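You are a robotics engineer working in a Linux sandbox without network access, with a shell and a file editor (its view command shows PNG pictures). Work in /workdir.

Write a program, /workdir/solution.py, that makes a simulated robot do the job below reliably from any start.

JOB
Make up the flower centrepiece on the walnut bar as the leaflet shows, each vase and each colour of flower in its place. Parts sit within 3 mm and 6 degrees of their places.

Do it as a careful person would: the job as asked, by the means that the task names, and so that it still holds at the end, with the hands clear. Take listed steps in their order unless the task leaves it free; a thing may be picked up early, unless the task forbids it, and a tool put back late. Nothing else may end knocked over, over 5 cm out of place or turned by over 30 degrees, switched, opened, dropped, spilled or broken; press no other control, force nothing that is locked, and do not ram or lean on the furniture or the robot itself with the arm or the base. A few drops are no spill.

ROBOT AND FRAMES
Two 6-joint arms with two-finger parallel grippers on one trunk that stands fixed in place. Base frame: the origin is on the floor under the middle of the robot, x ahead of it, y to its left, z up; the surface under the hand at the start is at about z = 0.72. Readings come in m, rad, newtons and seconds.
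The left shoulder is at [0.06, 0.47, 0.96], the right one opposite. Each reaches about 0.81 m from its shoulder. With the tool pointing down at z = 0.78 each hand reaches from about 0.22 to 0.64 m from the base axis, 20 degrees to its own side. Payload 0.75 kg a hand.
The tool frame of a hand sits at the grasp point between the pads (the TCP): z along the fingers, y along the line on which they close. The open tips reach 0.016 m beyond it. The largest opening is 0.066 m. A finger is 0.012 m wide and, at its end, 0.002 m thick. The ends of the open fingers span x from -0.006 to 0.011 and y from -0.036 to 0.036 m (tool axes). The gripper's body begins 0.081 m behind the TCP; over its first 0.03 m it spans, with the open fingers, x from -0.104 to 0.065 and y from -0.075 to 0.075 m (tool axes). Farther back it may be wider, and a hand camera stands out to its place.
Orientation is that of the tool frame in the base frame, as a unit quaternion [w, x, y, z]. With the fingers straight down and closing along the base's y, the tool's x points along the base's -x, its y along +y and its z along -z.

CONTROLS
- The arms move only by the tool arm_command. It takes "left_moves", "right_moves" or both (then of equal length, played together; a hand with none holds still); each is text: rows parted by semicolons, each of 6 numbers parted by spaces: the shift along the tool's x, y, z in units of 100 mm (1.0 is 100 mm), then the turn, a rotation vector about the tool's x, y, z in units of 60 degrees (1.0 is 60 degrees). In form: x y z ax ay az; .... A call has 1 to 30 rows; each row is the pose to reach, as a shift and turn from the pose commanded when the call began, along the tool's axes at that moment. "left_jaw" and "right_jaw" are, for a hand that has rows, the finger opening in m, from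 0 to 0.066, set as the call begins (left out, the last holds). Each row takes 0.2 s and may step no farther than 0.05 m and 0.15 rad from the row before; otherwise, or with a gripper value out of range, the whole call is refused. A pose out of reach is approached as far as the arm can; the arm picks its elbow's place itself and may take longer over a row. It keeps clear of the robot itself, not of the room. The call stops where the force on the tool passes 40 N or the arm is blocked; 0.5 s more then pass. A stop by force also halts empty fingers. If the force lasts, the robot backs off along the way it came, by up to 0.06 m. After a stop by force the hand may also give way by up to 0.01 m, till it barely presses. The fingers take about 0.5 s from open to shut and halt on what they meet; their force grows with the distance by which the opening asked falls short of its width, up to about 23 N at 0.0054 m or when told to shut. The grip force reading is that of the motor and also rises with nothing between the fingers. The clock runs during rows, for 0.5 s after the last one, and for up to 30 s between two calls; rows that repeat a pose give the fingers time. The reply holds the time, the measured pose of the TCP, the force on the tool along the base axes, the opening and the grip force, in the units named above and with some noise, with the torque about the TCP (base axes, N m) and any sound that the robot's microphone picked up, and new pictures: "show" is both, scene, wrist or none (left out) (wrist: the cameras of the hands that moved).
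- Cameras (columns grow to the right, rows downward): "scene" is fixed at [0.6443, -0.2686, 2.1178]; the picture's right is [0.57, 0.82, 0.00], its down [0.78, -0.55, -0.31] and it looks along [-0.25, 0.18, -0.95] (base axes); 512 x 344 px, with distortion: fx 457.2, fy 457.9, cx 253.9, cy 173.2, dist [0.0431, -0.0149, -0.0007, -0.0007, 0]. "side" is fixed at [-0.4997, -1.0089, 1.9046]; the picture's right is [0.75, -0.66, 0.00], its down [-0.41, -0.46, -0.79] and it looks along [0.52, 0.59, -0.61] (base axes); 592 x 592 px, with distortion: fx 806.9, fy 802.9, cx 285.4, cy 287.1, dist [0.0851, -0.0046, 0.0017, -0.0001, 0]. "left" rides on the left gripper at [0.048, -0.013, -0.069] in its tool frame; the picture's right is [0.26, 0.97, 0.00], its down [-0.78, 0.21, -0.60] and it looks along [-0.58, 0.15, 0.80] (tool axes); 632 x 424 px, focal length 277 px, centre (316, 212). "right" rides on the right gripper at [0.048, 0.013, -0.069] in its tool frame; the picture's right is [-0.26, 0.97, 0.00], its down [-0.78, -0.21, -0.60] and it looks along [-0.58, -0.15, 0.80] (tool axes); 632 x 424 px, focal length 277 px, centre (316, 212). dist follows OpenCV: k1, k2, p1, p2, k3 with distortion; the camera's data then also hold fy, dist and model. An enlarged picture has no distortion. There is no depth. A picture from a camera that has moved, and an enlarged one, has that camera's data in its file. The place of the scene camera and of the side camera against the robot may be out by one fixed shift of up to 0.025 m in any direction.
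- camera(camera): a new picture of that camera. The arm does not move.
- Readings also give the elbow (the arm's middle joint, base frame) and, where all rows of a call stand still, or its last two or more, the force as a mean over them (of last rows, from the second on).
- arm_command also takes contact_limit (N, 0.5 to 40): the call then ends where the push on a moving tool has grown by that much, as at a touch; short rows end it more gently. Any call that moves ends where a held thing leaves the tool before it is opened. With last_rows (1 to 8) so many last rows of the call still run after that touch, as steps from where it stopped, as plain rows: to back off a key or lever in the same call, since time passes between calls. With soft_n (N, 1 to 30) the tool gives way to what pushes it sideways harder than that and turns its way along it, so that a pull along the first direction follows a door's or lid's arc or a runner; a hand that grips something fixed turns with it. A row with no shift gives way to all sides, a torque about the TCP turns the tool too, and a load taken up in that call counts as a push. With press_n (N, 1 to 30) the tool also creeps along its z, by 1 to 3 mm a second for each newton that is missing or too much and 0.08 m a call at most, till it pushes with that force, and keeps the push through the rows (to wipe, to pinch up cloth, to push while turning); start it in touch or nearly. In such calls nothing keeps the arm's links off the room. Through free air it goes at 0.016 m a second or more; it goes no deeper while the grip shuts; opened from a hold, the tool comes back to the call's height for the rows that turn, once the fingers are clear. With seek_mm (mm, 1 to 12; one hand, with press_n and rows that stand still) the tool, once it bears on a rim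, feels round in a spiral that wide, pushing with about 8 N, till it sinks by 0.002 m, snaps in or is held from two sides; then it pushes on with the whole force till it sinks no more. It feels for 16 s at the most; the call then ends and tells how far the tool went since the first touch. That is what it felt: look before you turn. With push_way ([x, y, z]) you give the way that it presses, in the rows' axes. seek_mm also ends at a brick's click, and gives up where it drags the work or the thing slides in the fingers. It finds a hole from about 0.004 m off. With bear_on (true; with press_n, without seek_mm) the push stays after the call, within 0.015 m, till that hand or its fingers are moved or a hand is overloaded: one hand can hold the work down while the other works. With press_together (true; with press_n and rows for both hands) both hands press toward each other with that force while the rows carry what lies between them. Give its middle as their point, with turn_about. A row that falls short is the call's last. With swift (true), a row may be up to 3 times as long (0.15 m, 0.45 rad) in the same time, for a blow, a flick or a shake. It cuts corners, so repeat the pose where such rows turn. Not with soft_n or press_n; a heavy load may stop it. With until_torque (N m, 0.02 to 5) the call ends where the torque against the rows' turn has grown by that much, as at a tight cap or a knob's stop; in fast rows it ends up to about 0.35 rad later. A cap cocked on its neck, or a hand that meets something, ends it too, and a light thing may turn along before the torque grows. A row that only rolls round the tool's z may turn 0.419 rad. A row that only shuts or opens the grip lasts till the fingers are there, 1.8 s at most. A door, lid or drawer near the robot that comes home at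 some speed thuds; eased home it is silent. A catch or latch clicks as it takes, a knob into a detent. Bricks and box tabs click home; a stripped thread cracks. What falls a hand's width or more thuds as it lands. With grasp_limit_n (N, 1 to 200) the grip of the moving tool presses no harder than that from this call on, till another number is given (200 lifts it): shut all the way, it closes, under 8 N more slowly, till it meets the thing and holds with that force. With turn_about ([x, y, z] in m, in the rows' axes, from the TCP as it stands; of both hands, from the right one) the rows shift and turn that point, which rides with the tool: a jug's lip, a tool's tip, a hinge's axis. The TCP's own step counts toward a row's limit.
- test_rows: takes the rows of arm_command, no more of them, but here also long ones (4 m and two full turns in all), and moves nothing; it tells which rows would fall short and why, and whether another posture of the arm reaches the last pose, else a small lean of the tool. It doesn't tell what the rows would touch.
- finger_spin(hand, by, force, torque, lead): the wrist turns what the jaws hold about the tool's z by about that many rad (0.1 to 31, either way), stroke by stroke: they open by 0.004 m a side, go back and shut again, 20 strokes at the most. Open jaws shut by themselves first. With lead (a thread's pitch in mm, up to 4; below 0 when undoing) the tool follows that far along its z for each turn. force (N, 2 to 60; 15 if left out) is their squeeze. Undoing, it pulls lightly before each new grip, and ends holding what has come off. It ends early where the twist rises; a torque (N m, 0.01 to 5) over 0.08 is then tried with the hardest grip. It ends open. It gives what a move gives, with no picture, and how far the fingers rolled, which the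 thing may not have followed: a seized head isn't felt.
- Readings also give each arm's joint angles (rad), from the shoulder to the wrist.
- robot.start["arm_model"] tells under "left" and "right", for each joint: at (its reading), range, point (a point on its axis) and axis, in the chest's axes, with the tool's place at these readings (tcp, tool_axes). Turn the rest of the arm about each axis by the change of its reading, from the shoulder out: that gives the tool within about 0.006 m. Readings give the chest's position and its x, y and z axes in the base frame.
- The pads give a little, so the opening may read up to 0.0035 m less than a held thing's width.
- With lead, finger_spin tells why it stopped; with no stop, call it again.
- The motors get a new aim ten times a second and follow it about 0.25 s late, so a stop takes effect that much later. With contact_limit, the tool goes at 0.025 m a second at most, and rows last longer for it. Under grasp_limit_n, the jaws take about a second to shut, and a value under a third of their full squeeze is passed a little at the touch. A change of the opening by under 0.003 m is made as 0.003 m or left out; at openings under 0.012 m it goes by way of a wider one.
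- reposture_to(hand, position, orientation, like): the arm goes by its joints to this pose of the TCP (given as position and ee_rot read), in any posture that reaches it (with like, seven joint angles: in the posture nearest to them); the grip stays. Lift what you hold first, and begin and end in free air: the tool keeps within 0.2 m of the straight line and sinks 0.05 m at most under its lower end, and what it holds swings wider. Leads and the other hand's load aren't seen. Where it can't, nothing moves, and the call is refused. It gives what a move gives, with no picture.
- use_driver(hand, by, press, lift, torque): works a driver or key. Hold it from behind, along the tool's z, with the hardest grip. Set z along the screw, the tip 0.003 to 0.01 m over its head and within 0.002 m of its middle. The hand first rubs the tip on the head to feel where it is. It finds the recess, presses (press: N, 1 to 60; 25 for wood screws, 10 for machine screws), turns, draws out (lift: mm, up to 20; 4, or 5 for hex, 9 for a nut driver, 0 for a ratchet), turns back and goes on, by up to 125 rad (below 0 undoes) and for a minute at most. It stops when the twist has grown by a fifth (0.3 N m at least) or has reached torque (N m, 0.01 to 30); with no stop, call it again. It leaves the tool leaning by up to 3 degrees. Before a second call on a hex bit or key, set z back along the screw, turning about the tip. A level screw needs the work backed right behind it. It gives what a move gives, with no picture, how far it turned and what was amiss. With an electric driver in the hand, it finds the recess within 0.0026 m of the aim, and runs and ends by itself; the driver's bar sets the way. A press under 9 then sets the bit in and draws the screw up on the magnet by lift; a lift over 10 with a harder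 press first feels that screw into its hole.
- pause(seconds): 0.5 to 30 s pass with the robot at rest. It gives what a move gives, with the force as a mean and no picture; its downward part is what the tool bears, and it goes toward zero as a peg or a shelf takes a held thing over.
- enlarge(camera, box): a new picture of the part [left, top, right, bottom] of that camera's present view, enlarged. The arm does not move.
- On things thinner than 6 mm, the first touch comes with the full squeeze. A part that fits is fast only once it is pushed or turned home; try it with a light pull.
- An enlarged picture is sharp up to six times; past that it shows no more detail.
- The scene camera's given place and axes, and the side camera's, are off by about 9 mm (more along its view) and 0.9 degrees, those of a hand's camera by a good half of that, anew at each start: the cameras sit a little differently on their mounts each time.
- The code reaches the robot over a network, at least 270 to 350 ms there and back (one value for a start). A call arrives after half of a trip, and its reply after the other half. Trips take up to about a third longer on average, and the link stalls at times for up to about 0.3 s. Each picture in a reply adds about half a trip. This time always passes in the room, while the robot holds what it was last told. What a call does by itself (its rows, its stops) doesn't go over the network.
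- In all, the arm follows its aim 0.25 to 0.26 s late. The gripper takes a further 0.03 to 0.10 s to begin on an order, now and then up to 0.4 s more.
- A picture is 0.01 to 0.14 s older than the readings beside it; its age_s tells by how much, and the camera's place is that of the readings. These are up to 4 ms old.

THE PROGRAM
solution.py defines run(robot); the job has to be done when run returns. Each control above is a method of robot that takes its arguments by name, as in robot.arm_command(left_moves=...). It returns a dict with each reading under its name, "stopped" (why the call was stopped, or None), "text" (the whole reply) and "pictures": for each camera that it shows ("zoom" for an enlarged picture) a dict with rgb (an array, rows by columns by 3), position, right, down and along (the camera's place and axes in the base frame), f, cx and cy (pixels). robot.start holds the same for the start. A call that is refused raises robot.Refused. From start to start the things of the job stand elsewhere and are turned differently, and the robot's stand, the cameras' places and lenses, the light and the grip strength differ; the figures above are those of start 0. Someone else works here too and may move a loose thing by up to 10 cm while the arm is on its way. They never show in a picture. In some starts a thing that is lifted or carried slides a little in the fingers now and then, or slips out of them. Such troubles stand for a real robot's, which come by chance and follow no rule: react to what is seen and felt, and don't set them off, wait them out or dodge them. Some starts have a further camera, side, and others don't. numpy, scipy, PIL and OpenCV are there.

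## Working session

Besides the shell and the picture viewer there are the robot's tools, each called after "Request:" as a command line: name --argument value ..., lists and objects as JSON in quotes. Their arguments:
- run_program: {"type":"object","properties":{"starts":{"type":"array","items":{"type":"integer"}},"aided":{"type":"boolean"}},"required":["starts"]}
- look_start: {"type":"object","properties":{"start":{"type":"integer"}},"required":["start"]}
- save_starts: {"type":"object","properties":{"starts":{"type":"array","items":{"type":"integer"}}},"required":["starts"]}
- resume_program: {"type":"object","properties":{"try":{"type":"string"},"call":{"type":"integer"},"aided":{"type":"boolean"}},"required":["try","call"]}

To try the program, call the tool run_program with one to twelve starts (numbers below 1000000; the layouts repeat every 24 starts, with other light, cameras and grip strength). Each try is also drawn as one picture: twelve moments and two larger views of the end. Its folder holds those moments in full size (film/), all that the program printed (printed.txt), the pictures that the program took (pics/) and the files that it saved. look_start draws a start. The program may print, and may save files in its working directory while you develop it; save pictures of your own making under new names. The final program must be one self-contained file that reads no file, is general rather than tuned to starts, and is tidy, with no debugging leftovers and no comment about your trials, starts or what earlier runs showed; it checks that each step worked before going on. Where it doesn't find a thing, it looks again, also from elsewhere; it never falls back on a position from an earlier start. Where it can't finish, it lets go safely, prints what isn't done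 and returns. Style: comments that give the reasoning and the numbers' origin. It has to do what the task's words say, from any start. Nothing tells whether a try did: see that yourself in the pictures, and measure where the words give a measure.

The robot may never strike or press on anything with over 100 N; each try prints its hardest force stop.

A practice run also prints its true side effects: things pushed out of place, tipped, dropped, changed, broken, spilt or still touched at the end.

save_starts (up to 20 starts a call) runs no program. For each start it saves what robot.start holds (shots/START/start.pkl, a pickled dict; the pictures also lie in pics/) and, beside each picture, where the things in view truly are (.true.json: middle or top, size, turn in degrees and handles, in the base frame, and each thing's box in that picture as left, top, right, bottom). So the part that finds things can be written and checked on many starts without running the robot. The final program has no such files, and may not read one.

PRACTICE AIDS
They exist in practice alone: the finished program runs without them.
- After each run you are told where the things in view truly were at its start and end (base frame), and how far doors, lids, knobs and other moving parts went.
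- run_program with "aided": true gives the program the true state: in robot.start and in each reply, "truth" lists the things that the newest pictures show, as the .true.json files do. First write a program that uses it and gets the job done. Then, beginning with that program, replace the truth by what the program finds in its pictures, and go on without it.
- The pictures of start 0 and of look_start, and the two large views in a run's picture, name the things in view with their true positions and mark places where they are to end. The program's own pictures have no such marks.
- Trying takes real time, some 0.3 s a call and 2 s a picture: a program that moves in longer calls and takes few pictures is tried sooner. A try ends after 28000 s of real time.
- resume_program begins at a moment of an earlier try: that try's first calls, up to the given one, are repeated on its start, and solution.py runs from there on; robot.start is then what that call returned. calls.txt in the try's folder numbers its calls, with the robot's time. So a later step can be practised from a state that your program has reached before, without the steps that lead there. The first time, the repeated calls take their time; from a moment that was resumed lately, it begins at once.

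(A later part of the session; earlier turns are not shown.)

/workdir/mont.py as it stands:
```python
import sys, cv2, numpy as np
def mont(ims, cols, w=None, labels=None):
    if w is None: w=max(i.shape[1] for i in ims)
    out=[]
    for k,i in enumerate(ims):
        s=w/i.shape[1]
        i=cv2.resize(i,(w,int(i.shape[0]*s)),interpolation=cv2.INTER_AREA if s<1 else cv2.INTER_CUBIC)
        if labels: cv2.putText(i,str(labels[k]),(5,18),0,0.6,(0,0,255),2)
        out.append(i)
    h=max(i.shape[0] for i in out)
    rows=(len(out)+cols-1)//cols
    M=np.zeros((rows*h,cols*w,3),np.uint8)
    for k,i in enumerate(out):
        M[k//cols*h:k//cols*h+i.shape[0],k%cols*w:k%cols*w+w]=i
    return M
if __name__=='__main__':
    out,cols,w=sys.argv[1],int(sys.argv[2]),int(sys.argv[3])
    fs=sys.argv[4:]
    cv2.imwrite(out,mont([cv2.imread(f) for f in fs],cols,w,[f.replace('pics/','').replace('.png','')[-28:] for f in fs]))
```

View /workdir/v/m1.png

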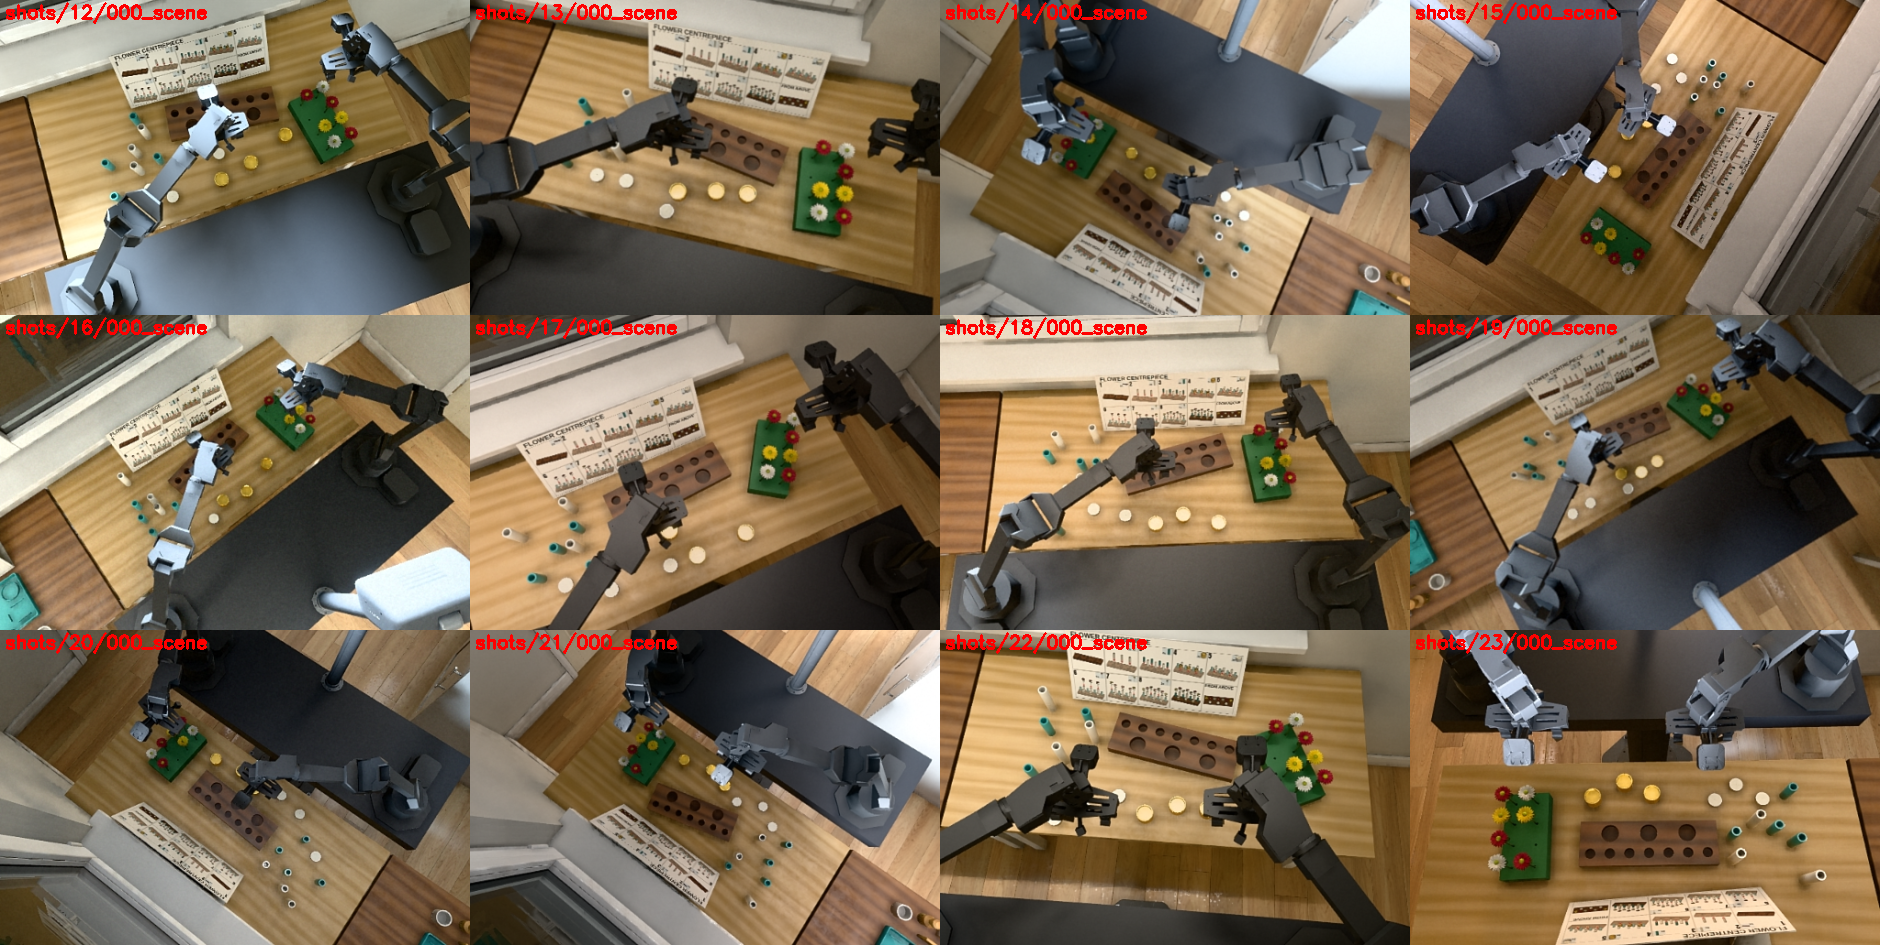

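```bash
cd /workdir; df -h . /tmp | cat; mkdir -p ex; cat > ex/base.py <<'E'
import numpy as np, cv2, pickle, time
from scipy.spatial.transform import Rotation as Rot
np.set_printoptions(precision=4,suppress=True,linewidth=200)
def Rz(a): c,s=np.cos(a),np.sin(a); return np.array([[c,-s,0],[s,c,0],[0,0,1.]])
def Ry(a): c,s=np.cos(a),np.sin(a); return np.array([[c,0,s],[0,1.,0],[-s,0,c]])
def Rx(a): c,s=np.cos(a),np.sin(a); return np.array([[1.,0,0],[0,c,-s],[0,s,c]])
L1=np.hypot(.3,.06); A1=np.arctan2(.06,.3); L2=.3; L3=.1998
SG={'left':np.array([-1,1,1,-1,1,-1.]),'right':np.ones(6)}
SH={'left':np.array([.06,.47,.96]),'right':np.array([.06,-.47,.96])}
def joints(r,h): return np.array(r[h+'_joint angles'])[[0,1,3,4,5,6]]*SG[h]
def fk(h,q):
    A=Rz(q[0]); e=SH[h]+A@Ry(q[1]+A1)@[0,0,L1]; B=A@Ry(q[1]+q[2]); w=e+B[:,2]*L2
    R=B@Rz(q[3])@Ry(q[4])@Rz(q[5]); return w+R[:,2]*L3,R
def ik(h,p,R):
    w=p-R[:,2]*L3-SH[h]; az=np.arctan2(w[1],w[0]); r=np.hypot(w[0],w[1]); d=np.hypot(r,w[2])
    c=(d*d-L1*L1-L2*L2)/(2*L1*L2)
    if abs(c)>1: return None
    b=np.arccos(c); s=np.arctan2(r,w[2])-np.arctan2(L2*np.sin(b),L1+L2*c)
    q1=s-A1; q2=b+A1; M=(Rz(az)@Ry(q1+q2)).T@R
    return np.array([az,q1,q2,np.arctan2(M[1,2],M[0,2]),np.arccos(np.clip(M[2,2],-1,1)),np.arctan2(M[2,1],-M[2,0])])
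def pose(r,h):
    q=r[h+'_ee_rot']; return np.array(r[h+'_position']), Rot.from_quat([q[1],q[2],q[3],q[0]]).as_matrix()
def ori(yaw,pitch,spin=0): return Rz(np.radians(yaw))@Ry(np.pi-np.radians(pitch))@Rz(np.radians(spin))
def rv(R): return Rot.from_matrix(R).as_rotvec()
class Bot:
    def __init__(s,robot):
        s.robot=robot; s.r=robot.start; s.cmd={h:pose(s.r,h) for h in SH}; s.log=[]; s.rec('start',s.r)
    def rec(s,tag,r,**k):
        d={a:b for a,b in r.items() if a!='pictures'}; d['tag']=tag; d['cmd']=dict(s.cmd); d.update(k)
        d['pictures']={c:dict(p,rgb=cv2.imencode('.png',p['rgb'][:,:,::-1])[1]) for c,p in r.get('pictures',{}).items()}
        s.log.append(d)
    def rows(s,h,poses,tag='',**k):
        p0,R0=s.cmd[h]
        txt=';'.join(' '.join('%.5f'%v for v in list(R0.T@(p-p0)*10)+list(rv(R0.T@R)/(np.pi/3))) for p,R in poses)
        r=s.robot.arm_command(**{h+'_moves':txt},**k); s.r=r; s.cmd[h]=poses[-1]; s.rec(tag,r,hand=h)
        if r['stopped']: print('STOP',tag,r['text'])
        return r
    def go(s,h,p,R,hold=2,tag='',**k):
        p=np.array(p,float); q0=ik(h,*s.cmd[h]); q1=ik(h,p,R)
        if q1 is None: print('unreachable',p); return None
        n=1
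        while True:
            P=[fk(h,q0+(q1-q0)*i/n) for i in range(n+1)]
            if all(np.linalg.norm(a[0]-b[0])<.04 and np.linalg.norm(rv(a[1].T@b[1]))<.13 for a,b in zip(P,P[1:])): break
            n+=1
        P=P[1:]+[P[-1]]*hold
        while len(P)>30: s.rows(h,P[:15]); P=P[15:]
        return s.rows(h,P,tag,**k)
    def zoom(s,cam,box,tag=''):
        r=s.robot.enlarge(camera=cam,box=[int(b) for b in box]); s.rec(tag,r,cam=cam,box=box); return r
    def cam(s,cam,tag=''):
        r=s.robot.camera(camera=cam); s.rec(tag,r,cam=cam); return r
    def save(s): pickle.dump(s.log,open('log.pkl','wb'))
E
cat > ex/e1.py <<'E'
def run(robot):
    b=Bot(robot); t0=time.time()
    rng=np.random.default_rng(1)
    park={'left':([.25,.47,1.08],ori(0,10)),'right':([.25,-.47,1.08],ori(0,10))}
    for h in SH: b.go(h,*park[h])
    r=b.cam('scene','scene')
    bar=np.array(robot.start['truth'][0]['centre'])
    c=r['pictures']['scene']
    for dy in (-.1,0,.1):
        d=bar+[0,dy,0]-c['position']; z=d@c['along']; u=c['cx']+c['f']*(d@c['right'])/z; v=c['cy']+c['f']*(d@c['down'])/z
        b.zoom('scene',[u-45,v-30,u+45,v+30],'barzoom')
    for h,sg in (('left',1),('right',-1)):
        n=0
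        while n<22:
            pitch=rng.uniform(-15,55); yaw=-sg*rng.uniform(-10,70); spin=rng.uniform(-30,30)
            R=ori(yaw,pitch,spin); z=rng.uniform(.91,1.0)
            look=R@[-.4,0,.9]
            if look[2]>-.4: continue
            tgt=bar+[0,rng.uniform(-.1,.1),.015]; campos=tgt+look*(z+.03-.75)/look[2]
            p=campos-R@[.048,0,-.069]
            q=ik(h,p,R)
            if q is None or q[2]<.5 or q[4]<.35 or q[4]>2.1 or abs(q[3])>2.4 or abs(q[5])>2.6 or p[2]<.9 or q[1]>1.15 or q[2]>2.8 or p[0]>bar[0]+.02 or p[0]<.2: continue
            r=b.go(h,p,R,tag='view',show='wrist'); n+=1
            pm,Rm=pose(r,h); print(h,q,joints(r,h)-q,(pm-p)*1000,(fk(h,joints(r,h))[0]-pm)*1000)
        b.go(h,*park[h])
    print('t',time.time()-t0); b.save()
E
cat ex/base.py ex/e1.py > solution.py
```

```text
Filesystem      Size  Used Avail Use% Mounted on
/dev/vda        252G  1.5G   80G   2% /
/dev/vda        252G  1.5G   80G   2% /
```

Request:
run_program --starts '[23,8]' --aided true

```text
start 23: the program ran to its end; ended at 155 s after 52 calls; force stops 0; side effects: none; picture: runs/006_start23/film.png
truly, at the start (base frame, m): walnut bar middle [0.506, -0.015, 0.735], turned -90.0 degrees; short bud vase middle [0.508, 0.376, 0.757], turned -79.0 degrees; chrysanthemum middle [0.453, -0.315, 0.795], turned -88.0 degrees; tall bud vase middle [0.608, 0.392, 0.772], turned -77.0 degrees; chrysanthemum middle [0.512, -0.372, 0.795], turned -88.0 degrees; short bud vase middle [0.37, 0.376, 0.757], turned -91.0 degrees; chrysanthemum middle [0.396, -0.317, 0.795], turned -88.0 degrees; tall bud vase middle [0.454, 0.271, 0.772], turned -79.0 degrees; chrysanthemum middle [0.398, -0.375, 0.795], turned -88.0 degrees; short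 bud vase middle [0.474, 0.324, 0.757], turned -54.0 degrees; chrysanthemum middle [0.569, -0.37, 0.795], turned -88.0 degrees; tall bud vase middle [0.553, 0.209, 0.772], turned -71.0 degrees; chrysanthemum middle [0.567, -0.312, 0.795], turned -88.0 degrees; short bud vase middle [0.49, 0.211, 0.757], turned -78.0 degrees; chrysanthemum middle [0.455, -0.373, 0.795], turned -88.0 degrees; candle cup middle [0.366, -0.003, 0.737], turned -92.0 degrees
truly, at the end (base frame, m): walnut bar middle [0.506, -0.015, 0.735], turned -90.0 degrees; short bud vase middle [0.508, 0.376, 0.757], turned -79.0 degrees; chrysanthemum middle [0.453, -0.315, 0.795], turned -88.0 degrees; tall bud vase middle [0.608, 0.392, 0.772], turned -77.0 degrees; chrysanthemum middle [0.512, -0.372, 0.795], turned -88.0 degrees; short bud vase middle [0.37, 0.376, 0.757], turned -91.0 degrees; chrysanthemum middle [0.396, -0.317, 0.795], turned -88.0 degrees; tall bud vase middle [0.454, 0.271, 0.772], turned -79.0 degrees; chrysanthemum middle [0.398, -0.375, 0.795], turned -88.0 degrees; short bud vase middle [0.474, 0.324, 0.757], turned -54.0 degrees; chrysanthemum middle [0.569, -0.37, 0.795], turned -88.0 degrees; tall bud vase middle [0.553, 0.209, 0.772], turned -71.0 degrees; chrysanthemum middle [0.567, -0.312, 0.795], turned -88.0 degrees; short bud vase middle [0.49, 0.211, 0.757], turned -78.0 degrees; chrysanthemum middle [0.455, -0.373, 0.795], turned -88.0 degrees; candle cup middle [0.366, -0.003, 0.737], turned -92.0 degrees
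1  0.9766  0.8355] [ 0.0016  0.0047 -0.001  -0.0089  0.0024 -0.0025] [ 0.5674 -0.471  -1.2291] [ 0.1028  0.3742 -0.031 ]
right [ 0.7673  0.8178  0.8083  0.0899  1.3281 -0.5488] [-0.0013  0.0092 -0.0163 -0.0059  0.0109  0.0028] [ 1.7586 -0.9674 -0.696 ] [0.1423 0.2193 0.1589]
right [ 1.138   0.6317  0.9478 -0.2506  1.3802  0.7327] [-0.      0.0333 -0.0158 -0.0024  0.0038 -0.0117] [  1.5415   1.9271 -13.7044] [0.0021 0.1972 0.2098]
right [ 1.2167  0.2524  1.8017 -0.5862  0.8741  1.5579] [-0.0067  0.0186 -0.0027 -0.0058  0.0019 -0.0049] [ 3.1651 -2.4636 -6.9782] [ 0.2948  0.5516 -0.1875]
right [ 0.9799 -0.1046  2.0082 -0.2777  0.9199  0.5718] [ 0.0061  0.0116 -0.0032 -0.0103 -0.0039  0.0072] [ 0.3364  1.8329 -3.1879] [0.2233 0.5748 0.5838]
right [ 1.2679  0.935   0.619  -0.4806  1.5006  0.9741] [-0.0029  0.002   0.006  -0.0044  0.0004 -0.0111] [ 1.6799 -2.0166 -2.1384] [ 0.257  -0.1322 -0.5441]
right [ 0.1214 -0.1498  2.1807  0.6856  0.8238 -1.7916] [ 0.0046  0.0088 -0.0027  0.0074  0.0022 -0.0044] [-0.2548  2.2199 -1.942 ] [0.2948 0.4643 0.2773]
right [ 0.6777  0.3319  1.5771  0.0399  0.9882 -0.3553] [ 0.0013 -0.0059  0.0079 -0.0019  0.0028  0.0013] [-3.0306 -1.4089  0.2965] [ 0.7209 -0.0159 -0.1987]
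right [ 0.7924  0.527   1.3375 -0.0541  1.0665 -0.1148] [ 0.0016 -0.003  -0.0005  0.0021  0.0155 -0.0042] [-2.5822 -1.3843  1.4825] [-0.1357  0.2331 -0.3621]
right [0.8645 0.4695 1.3392 0.0284 1.0182 0.0606] [ 0.0015  0.0275 -0.0062 -0.0074  0.0128  0.0004] [ -0.7241  -2.261  -13.0753] [ 0.023   0.8079 -0.4452]
right [ 1.2348  0.4913  1.3076 -0.4402  1.2187  1.5799] [-0.0008  0.0047 -0.0036 -0.0028  0.0043 -0.0069] [ 0.8992 -1.1199 -1.1158] [ 0.0335  0.789  -0.0062]
right [ 0.4177 -0.2414  2.2536  0.6096  0.7556 -0.851 ] [ 0.0063  0.0094 -0.0036  0.0014 -0.0056  0.001 ] [ 0.4685  2.451  -1.8105] [ 0.3287 -0.0729  0.2233]
right [ 0.5018  0.2976  1.7078  0.2026  0.8949 -0.7611] [ 0.0022 -0.0096  0.0152 -0.0006 -0.0029  0.0021] [-4.2    -0.8008  0.1197] [ 0.4048 -0.324  -0.4145]
right [ 1.0653  0.5164  1.3758 -0.3104  0.9772  1.2729] [ 0.0007  0.0036 -0.0008 -0.0036  0.0068 -0.0039] [-0.4317 -1.7658 -1.6354] [ 0.2196  0.5606 -0.1731]
right [ 0.6048 -0.1076  2.3357  0.8546  0.4307 -0.831 ] [ 0.0042  0.0046 -0.0037 -0.0026  0.0003  0.007 ] [-0.8437  1.5045 -0.1091] [ 0.5875  0.1017 -0.4522]
right [ 1.0853  0.2164  1.8853 -0.5706  0.6622  0.563 ] [-0.0053 -0.0014  0.0017 -0.0074  0.0058  0.001 ] [ 2.3006 -3.543   0.2894] [ 0.2372  0.3711 -0.1096]
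t 56.990212202072144

start 8: the program ran to its end; ended at 151 s after 52 calls; force stops 0; side effects: none; picture: runs/006_start8/film.png
truly, at the start (base frame, m): walnut bar middle [0.488, -0.03, 0.735], turned -102.0 degrees; short bud vase middle [0.463, 0.37, 0.757], turned -74.0 degrees; chrysanthemum middle [0.43, -0.302, 0.795], turned -86.0 degrees; tall bud vase middle [0.584, 0.334, 0.772], turned -65.0 degrees; chrysanthemum middle [0.491, -0.356, 0.795], turned -86.0 degrees; short bud vase middle [0.447, 0.309, 0.757], turned -80.0 degrees; chrysanthemum middle [0.373, -0.305, 0.795], turned -86.0 degrees; tall bud vase middle [0.379, 0.208, 0.772], turned -127.0 degrees; chrysanthemum middle [0.377, -0.363, 0.795], turned -86.0 degrees; short bud vase middle [0.45, 0.262, 0.757], turned -112.0 degrees; chrysanthemum middle [0.548, -0.353, 0.795], turned -86.0 degrees; tall bud vase middle [0.548, 0.205, 0.772], turned -97.0 degrees; chrysanthemum middle [0.544, -0.295, 0.795], turned -86.0 degrees; short bud vase middle [0.462, 0.203, 0.757], turned -103.0 degrees; chrysanthemum middle [0.434, -0.36, 0.795], turned -86.0 degrees; candle cup middle [0.301, 0.007, 0.737], turned -119.0 degrees
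truly, at the end (base frame, m): walnut bar middle [0.488, -0.03, 0.735], turned -102.0 degrees; short bud vase middle [0.463, 0.37, 0.757], turned -74.0 degrees; chrysanthemum middle [0.43, -0.302, 0.795], turned -86.0 degrees; tall bud vase middle [0.584, 0.334, 0.772], turned -65.0 degrees; chrysanthemum middle [0.491, -0.356, 0.795], turned -86.0 degrees; short bud vase middle [0.447, 0.309, 0.757], turned -80.0 degrees; chrysanthemum middle [0.373, -0.305, 0.795], turned -86.0 degrees; tall bud vase middle [0.379, 0.208, 0.772], turned -127.0 degrees; chrysanthemum middle [0.377, -0.363, 0.795], turned -86.0 degrees; short bud vase middle [0.45, 0.262, 0.757], turned -112.0 degrees; chrysanthemum middle [0.548, -0.353, 0.795], turned -86.0 degrees; tall bud vase middle [0.548, 0.205, 0.772], turned -97.0 degrees; chrysanthemum middle [0.544, -0.295, 0.795], turned -86.0 degrees; short bud vase middle [0.462, 0.203, 0.757], turned -103.0 degrees; chrysanthemum middle [0.434, -0.36, 0.795], turned -86.0 degrees; candle cup middle [0.301, 0.007, 0.737], turned -119.0 degrees
.9412  0.8659 -1.6119] [ 0.0086  0.0081 -0.0049  0.0118 -0.0019 -0.0081] [1.4198 2.8853 0.63  ] [ 0.2585 -0.0768  0.0176]
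right [ 0.709   0.1252  1.8229 -0.0002  0.9184 -0.1237] [ 0.001  -0.0032  0.0061 -0.0048  0.0016 -0.0003] [-2.2144 -2.1588 -1.3415] [0.8332 0.5133 0.6075]
right [ 0.5007 -0.3935  2.3031  0.391   0.7437 -0.861 ] [ 0.0123  0.0045 -0.0011 -0.016  -0.0087  0.018 ] [-0.5959  1.6497 -0.9528] [ 0.7803  0.1575 -0.1069]
right [ 1.2162  0.2235  1.7597 -0.5157  0.963   0.8803] [-0.0012 -0.0005  0.0103 -0.0153  0.002   0.0047] [ 1.3674 -4.071  -1.8291] [ 0.2166  0.2647 -0.1411]
right [ 0.7705  0.7021  1.0209  0.0919  1.2313 -0.5547] [-0.0005 -0.0021  0.0091 -0.0119 -0.0023  0.0067] [ 0.6586 -3.1674 -1.796 ] [-0.1161  0.2061 -0.1441]
right [ 1.158   0.5385  1.108  -0.2579  1.3203  0.7697] [-0.001   0.0325 -0.015  -0.0061  0.0057 -0.0087] [  2.6415   0.9271 -11.3044] [-0.1072  0.5262 -1.1627]
right [ 1.2476  0.1944  1.8872 -0.6034  0.8666  1.6074] [-0.0046  0.0216 -0.0092 -0.0146  0.0044  0.0016] [ 4.5651 -0.4636 -5.4782] [-0.1738  0.5815  0.0672]
right [ 1.0026 -0.1766  2.0846 -0.2868  0.9217  0.5993] [ 0.0114  0.0146 -0.0096 -0.0152  0.0033  0.0167] [ 0.2364  2.8329 -1.5879] [0.1066 0.6944 0.2201]
right [ 1.2907  0.8107  0.8546 -0.488   1.4127  1.0466] [-0.0007  0.0093 -0.0026 -0.004   0.0083 -0.0116] [ 1.3799 -2.1166 -3.7384] [-0.644   0.2958 -0.4628]
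right [ 0.0732 -0.2127  2.2447  0.6949  0.8504 -1.8374] [ 0.0058  0.0087 -0.0107 -0.0039  0.0026  0.0064] [1.5452 1.7199 0.458 ] [ 0.3871  0.1192 -0.1456]
right [ 0.6767  0.2594  1.6869  0.0412  0.951  -0.3582] [-0.0017 -0.0044  0.0081 -0.0062 -0.002  -0.0028] [-1.2306 -2.3089 -0.2035] [ 0.8285 -0.3267 -0.3471]
right [ 0.7973  0.4495  1.4677 -0.057   1.0141 -0.1061] [-0.0013 -0.0025  0.0023 -0.004   0.0089 -0.0069] [-0.5822 -2.8843  0.7825] [-0.0191  0.2647 -0.5655]
right [0.8731 0.3915 1.4656 0.0261 0.9696 0.069 ] [-0.0041  0.0225  0.0004 -0.0121  0.0064 -0.001 ] [  1.4759  -4.361  -11.8753] [ 0.4402  0.2396 -0.3624]
right [ 1.2606  0.4226  1.4203 -0.4498  1.1898  1.6243] [-0.0036 -0.0006  0.0107 -0.0072  0.0002 -0.0033] [ 2.0992 -4.3199 -2.1158] [-0.1794  0.5864 -0.3834]
right [ 0.3905 -0.318   2.3231  0.6148  0.7755 -0.8742] [ 0.0055  0.011  -0.0101 -0.0078  0.0025  0.0082] [ 1.1685  1.751  -0.4105] [ 0.2189 -0.0284 -0.2189]
right [ 0.4904  0.23    1.8095  0.2117  0.8637 -0.7832] [-0.0034 -0.005   0.0055 -0.0057  0.0033 -0.0018] [-1.2    -3.3008  0.0197] [0.3579 0.265  0.1443]
t 55.22848892211914
```

```bash
cd /workdir; ls runs runs/*start23; cat runs/*start23/printed.txt
```

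```text
runs:
003_start9
004_start9
005_start33
006_start23
006_start8

runs/006_start23:
calls.txt
film
film.png
log.pkl
pics
printed.txt
solution.py
left [-0.7755  0.2521  1.5611 -0.1568  0.9941  0.0679] [ 0.0005 -0.0081  0.0129  0.0018  0.0009 -0.0049] [-2.8479  3.0646 -1.1827] [ 0.5974 -0.1287  0.4484]
left [-0.9067  0.7816  0.7979 -0.0195  1.3075 -0.018 ] [ 0.0057  0.0024 -0.0019 -0.0045  0.0015  0.006 ] [ 2.1388  2.1242 -0.6727] [-0.1015 -0.5695 -0.204 ]
left [-1.0637 -0.2227  2.4285  0.6635  0.4556 -1.2477] [ 0.0117 -0.0023 -0.0075 -0.0005  0.0054  0.0117] [4.3261 1.4242 3.078 ] [ 0.1472 -0.1869 -0.0825]
left [-1.1847  0.4837  1.2499  0.3572  1.2861 -1.1483] [ 0.0017 -0.0007  0.0031  0.0078 -0.0011 -0.0067] [ 1.5647  1.5644 -0.6932] [ 0.301  -0.2168  0.5867]
left [-0.8367  0.2193  1.832   0.0057  0.5632  0.3414] [-0.0043  0.0167 -0.01   -0.0007  0.0058 -0.0064] [-0.9515 -1.958  -4.7041] [ 0.3686 -0.6692 -0.415 ]
left [-0.6436  0.2509  1.834  -0.2783  0.5754  0.9884] [-0.0044 -0.0069 -0.007  -0.0117 -0.0034  0.0026] [ 0.5452 -3.8434  6.4891] [ 0.0234 -0.6159  0.0246]
left [-0.1957 -0.095   2.0406 -0.5618  0.9114  1.5416] [ 0.0007  0.013  -0.0106 -0.0092  0.0086  0.0064] [ 1.286  -2.186  -1.0284] [0.4079 0.2849 0.1857]
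left [-1.3469  0.7074  1.1094  0.5991  1.2021 -1.5674] [ 0.0009 -0.0054  0.0056  0.0009  0.0059  0.0104] [0.9271 3.0799 2.1217] [-0.5776 -0.6418 -0.8973]
left [-0.9948  0.6229  1.1353  0.2262  1.257  -0.9384] [ 0.0038  0.0231 -0.0083  0.0058 -0.004  -0.0076] [ 3.337   0.7953 -9.319 ] [ 0.1882 -0.5487 -0.3043]
left [-1.0333 -0.1883  2.2217  0.4646  0.7077 -0.516 ] [ 0.0033 -0.0017  0.0003 -0.0036  0.0023 -0.006 ] [0.1165 1.2897 0.6317] [ 0.2733 -0.1572 -0.4596]
left [-0.6751  0.244   1.7593 -0.214   0.7154  0.6916] [-0.0019 -0.01    0.0087 -0.009   0.0056  0.0084] [-4.6233  0.1738  1.9424] [ 0.6377  0.1574 -0.3603]
left [-0.7238  0.5311  1.1856  0.0116  1.3047  0.3984] [ 0.0068 -0.0001 -0.0026 -0.0066  0.0073  0.0096] [0.8692 2.3372 1.5915] [ 0.037  -0.0633 -0.8721]
left [-0.9104 -0.554   2.5179  0.2996  0.5474 -0.0197] [ 0.0164  0.004  -0.0119 -0.0116  0.0026  0.0177] [4.0431 0.9768 2.5371] [ 0.2734 -0.4208  0.3972]
left [-1.2325  0.5792  1.0395  0.3189  1.3183 -1.1334] [ 0.0035 -0.0072  0.0235  0.0041 -0.0113  0.0074] [ 1.6369  3.9467 -2.9804] [-0.2362 -0.3997 -0.36  ]
left [-0.7493  0.7575  0.7828 -0.0151  1.5448  0.3723] [ 0.0003 -0.0075  0.0132 -0.0009 -0.0058 -0.0053] [-1.2693  1.2404 -0.2491] [ 0.3597 -0.3762  0.3919]
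left [-0.9001  0.7793  0.8408  0.0023  1.3402 -0.5085] [ 0.0051  0.0077 -0.0278 -0.0023  0.0138  0.0075] [ 2.8566 -0.8296  4.2425] [0.8844 0.2446 0.0431]
left [-0.8892 -0.932   2.6791  0.2169  0.7127  0.0454] [ 0.0152 -0.009  -0.0001 -0.0089 -0.0057  0.0156] [1.8164 1.4894 2.0019] [-0.1468 -0.4017  0.4604]
left [-0.9118  0.4056  1.4274  0.0028  0.9106  0.0235] [ 0.0008 -0.0056  0.0156  0.0022 -0.0086  0.0005] [-1.2134  2.9987 -1.9266] [ 0.3258 -0.5781 -0.0933]
left [-0.5533  0.4311  1.3352 -0.1803  1.1421  1.1402] [ 0.0013 -0.0021  0.0038 -0.0027  0.0029 -0.0002] [-1.5454  1.2729  0.1727] [ 0.4002 -0.3682 -0.4445]
left [-0.4879 -0.3321  2.5859 -1.1152  0.4875  1.0624] [ 0.0029 -0.0079 -0.0029 -0.0038  0.0155  0.0076] [-1.5504 -1.145   3.8347] [ 0.51   -0.2717 -0.1869]
left [-0.9958  0.925   0.5789  0.0561  1.3808 -0.577 ] [ 0.0028  0.014  -0.0269 -0.0041  0.0202  0.01  ] [0.8708 0.3657 0.1453] [ 0.0291  0.0916 -0.5695]
left [ 0.2463 -0.5139  2.5094 -0.8147  0.9956  2.0143] [ 0.0067  0.0109 -0.0014 -0.0163  0.0094  0.0177] [ 0.0417 -1.0329 -0.5213] [0.7292 0.1237 0.3475]
right [ 0.993   0.724   0.9352 -0.0956  1.2431  0.8723] [ 0.004   0.004  -0.0032 -0.0074  0.0119 -0.0013] [-2.0309 -0.9932 -1.5531] [ 0.3822  0.0872 -0.0864]
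right [ 0.5458  0.304   1.5979  0.1462  1.057  -0.5064] [ 0.0042  0.017  -0.0049 -0.0052  0.001   0.0094] [-0.6611  1.3619 -6.8287] [ 0.6324 -0.1156  0.2869]
right [ 0.8414  0.9389  0.5425 -0.0114  1.6263  0.3486] [ 0.0036 -0.0019  0.0075 -0.0026  0.0017 -0.0066] [-2.2734 -0.0065 -0.4689] [ 0.0659 -0.0886 -0.6851]
right [ 0.0217 -0.3216  2.5366  0.9648  0.8063 -1.5767] [-0.0007  0.0146 -0.0146  0.0072  0.0067 -0.0083] [3.7198 1.2853 1.43  ] [ 0.2099 -0.0425 -0.0418]
right [ 0.7082  0.1968  1.7239  0.0001  0.9458 -0.1247] [-0.0052 -0.0028  0.0061 -0.0031  0.0032 -0.0013] [-0.6144 -3.4588  0.0585] [ 0.6482 -0.2583 -1.002 ]
right [ 0.519  -0.3127  2.2358  0.3852  0.7246 -0.8448] [ 0.013   0.0057 -0.0138 -0.0152  0.0104  0.0208] [-0.8959  3.3497  2.1472] [ 0.3705  0.0224 -0.4337]
right [ 1.1884  0.2853  1.668  -0.5011  0.9766  0.8355] [ 0.0016  0.0047 -0.001  -0.0089  0.0024 -0.0025] [ 0.5674 -0.471  -1.2291] [ 0.1028  0.3742 -0.031 ]
right [ 0.7673  0.8178  0.8083  0.0899  1.3281 -0.5488] [-0.0013  0.0092 -0.0163 -0.0059  0.0109  0.0028] [ 1.7586 -0.9674 -0.696 ] [0.1423 0.2193 0.1589]
right [ 1.138   0.6317  0.9478 -0.2506  1.3802  0.7327] [-0.      0.0333 -0.0158 -0.0024  0.0038 -0.0117] [  1.5415   1.9271 -13.7044] [0.0021 0.1972 0.2098]
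right [ 1.2167  0.2524  1.8017 -0.5862  0.8741  1.5579] [-0.0067  0.0186 -0.0027 -0.0058  0.0019 -0.0049] [ 3.1651 -2.4636 -6.9782] [ 0.2948  0.5516 -0.1875]
right [ 0.9799 -0.1046  2.0082 -0.2777  0.9199  0.5718] [ 0.0061  0.0116 -0.0032 -0.0103 -0.0039  0.0072] [ 0.3364  1.8329 -3.1879] [0.2233 0.5748 0.5838]
right [ 1.2679  0.935   0.619  -0.4806  1.5006  0.9741] [-0.0029  0.002   0.006  -0.0044  0.0004 -0.0111] [ 1.6799 -2.0166 -2.1384] [ 0.257  -0.1322 -0.5441]
right [ 0.1214 -0.1498  2.1807  0.6856  0.8238 -1.7916] [ 0.0046  0.0088 -0.0027  0.0074  0.0022 -0.0044] [-0.2548  2.2199 -1.942 ] [0.2948 0.4643 0.2773]
right [ 0.6777  0.3319  1.5771  0.0399  0.9882 -0.3553] [ 0.0013 -0.0059  0.0079 -0.0019  0.0028  0.0013] [-3.0306 -1.4089  0.2965] [ 0.7209 -0.0159 -0.1987]
right [ 0.7924  0.527   1.3375 -0.0541  1.0665 -0.1148] [ 0.0016 -0.003  -0.0005  0.0021  0.0155 -0.0042] [-2.5822 -1.3843  1.4825] [-0.1357  0.2331 -0.3621]
right [0.8645 0.4695 1.3392 0.0284 1.0182 0.0606] [ 0.0015  0.0275 -0.0062 -0.0074  0.0128  0.0004] [ -0.7241  -2.261  -13.0753] [ 0.023   0.8079 -0.4452]
right [ 1.2348  0.4913  1.3076 -0.4402  1.2187  1.5799] [-0.0008  0.0047 -0.0036 -0.0028  0.0043 -0.0069] [ 0.8992 -1.1199 -1.1158] [ 0.0335  0.789  -0.0062]
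right [ 0.4177 -0.2414  2.2536  0.6096  0.7556 -0.851 ] [ 0.0063  0.0094 -0.0036  0.0014 -0.0056  0.001 ] [ 0.4685  2.451  -1.8105] [ 0.3287 -0.0729  0.2233]
right [ 0.5018  0.2976  1.7078  0.2026  0.8949 -0.7611] [ 0.0022 -0.0096  0.0152 -0.0006 -0.0029  0.0021] [-4.2    -0.8008  0.1197] [ 0.4048 -0.324  -0.4145]
right [ 1.0653  0.5164  1.3758 -0.3104  0.9772  1.2729] [ 0.0007  0.0036 -0.0008 -0.0036  0.0068 -0.0039] [-0.4317 -1.7658 -1.6354] [ 0.2196  0.5606 -0.1731]
right [ 0.6048 -0.1076  2.3357  0.8546  0.4307 -0.831 ] [ 0.0042  0.0046 -0.0037 -0.0026  0.0003  0.007 ] [-0.8437  1.5045 -0.1091] [ 0.5875  0.1017 -0.4522]
right [ 1.0853  0.2164  1.8853 -0.5706  0.6622  0.563 ] [-0.0053 -0.0014  0.0017 -0.0074  0.0058  0.001 ] [ 2.3006 -3.543   0.2894] [ 0.2372  0.3711 -0.1096]
t 56.990212202072144
```

```bash
cd /workdir; cat > ex/vis.py <<'E'
import sys; sys.path.insert(0,'/workdir'); sys.path.insert(0,'/workdir/ex')
from base import *
from mont import mont
from scipy.ndimage import map_coordinates
from scipy.optimize import least_squares
def load(f):
    L=pickle.load(open(f,'rb'))
    for d in L:
        for p in d['pictures'].values(): p['rgb']=cv2.imdecode(p['rgb'],1)[:,:,::-1].copy()
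    return L
class Cam:
    def __init__(s,p):
        s.p=np.array(p['position'],float); R=np.array([p['right'],p['down'],p['along']]).T; u,_,vt=np.linalg.svd(R); s.R=u@vt
        s.f=np.array([p['f'],p.get('fy',p['f'])]); s.c=np.array([p['cx'],p['cy']]); s.k=p.get('dist'); s.rgb=p['rgb']
    def proj(s,P):
        d=(np.asarray(P)-s.p)@s.R; x=d[...,:2]/np.maximum(d[...,2:],1e-3)
        if s.k is not None:
            k=s.k; r2=(x**2).sum(-1,keepdims=True); a,b=x[...,:1],x[...,1:]
            x=x*(1+k[0]*r2+k[1]*r2*r2)+np.concatenate([2*k[2]*a*b+k[3]*(r2+2*a*a),k[2]*(r2+2*b*b)+2*k[3]*a*b],-1)
        return x*s.f+s.c-0.5
    def ortho(s,c,yaw,hx,hy,z,res):
        X,Y=np.meshgrid(np.arange(-hx,hx,res),np.arange(hy,-hy,-res)); R=Rz(yaw)
        P=np.stack([X,Y,0*X],-1)@R.T+[c[0],c[1],z]; uv=s.proj(P).astype(np.float32)
        return cv2.remap(s.rgb,uv[...,0],uv[...,1],cv2.INTER_CUBIC)
E
cat > ex/a1.py <<'E'
from vis import *
L=load('runs/006_start23/log.pkl'); t=L[0]['truth'][0]
ims=[Cam(d['pictures']['zoom']).ortho(t['centre'],np.radians(t['yaw']),.22,.085,.75,.0005) for d in L if d['tag']=='barzoom']
V=[d for d in L if d['tag']=='view']
ims+=[Cam(d['pictures'][d['hand']]).ortho(t['centre'],np.radians(t['yaw']),.22,.085,.75,.0005) for d in V[:3]+V[22:24]]
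cv2.imwrite('v/m.png',mont([i[:,:,::-1].copy() for i in ims],2))
E
python3 ex/a1.py
```

```text
(no output)
```

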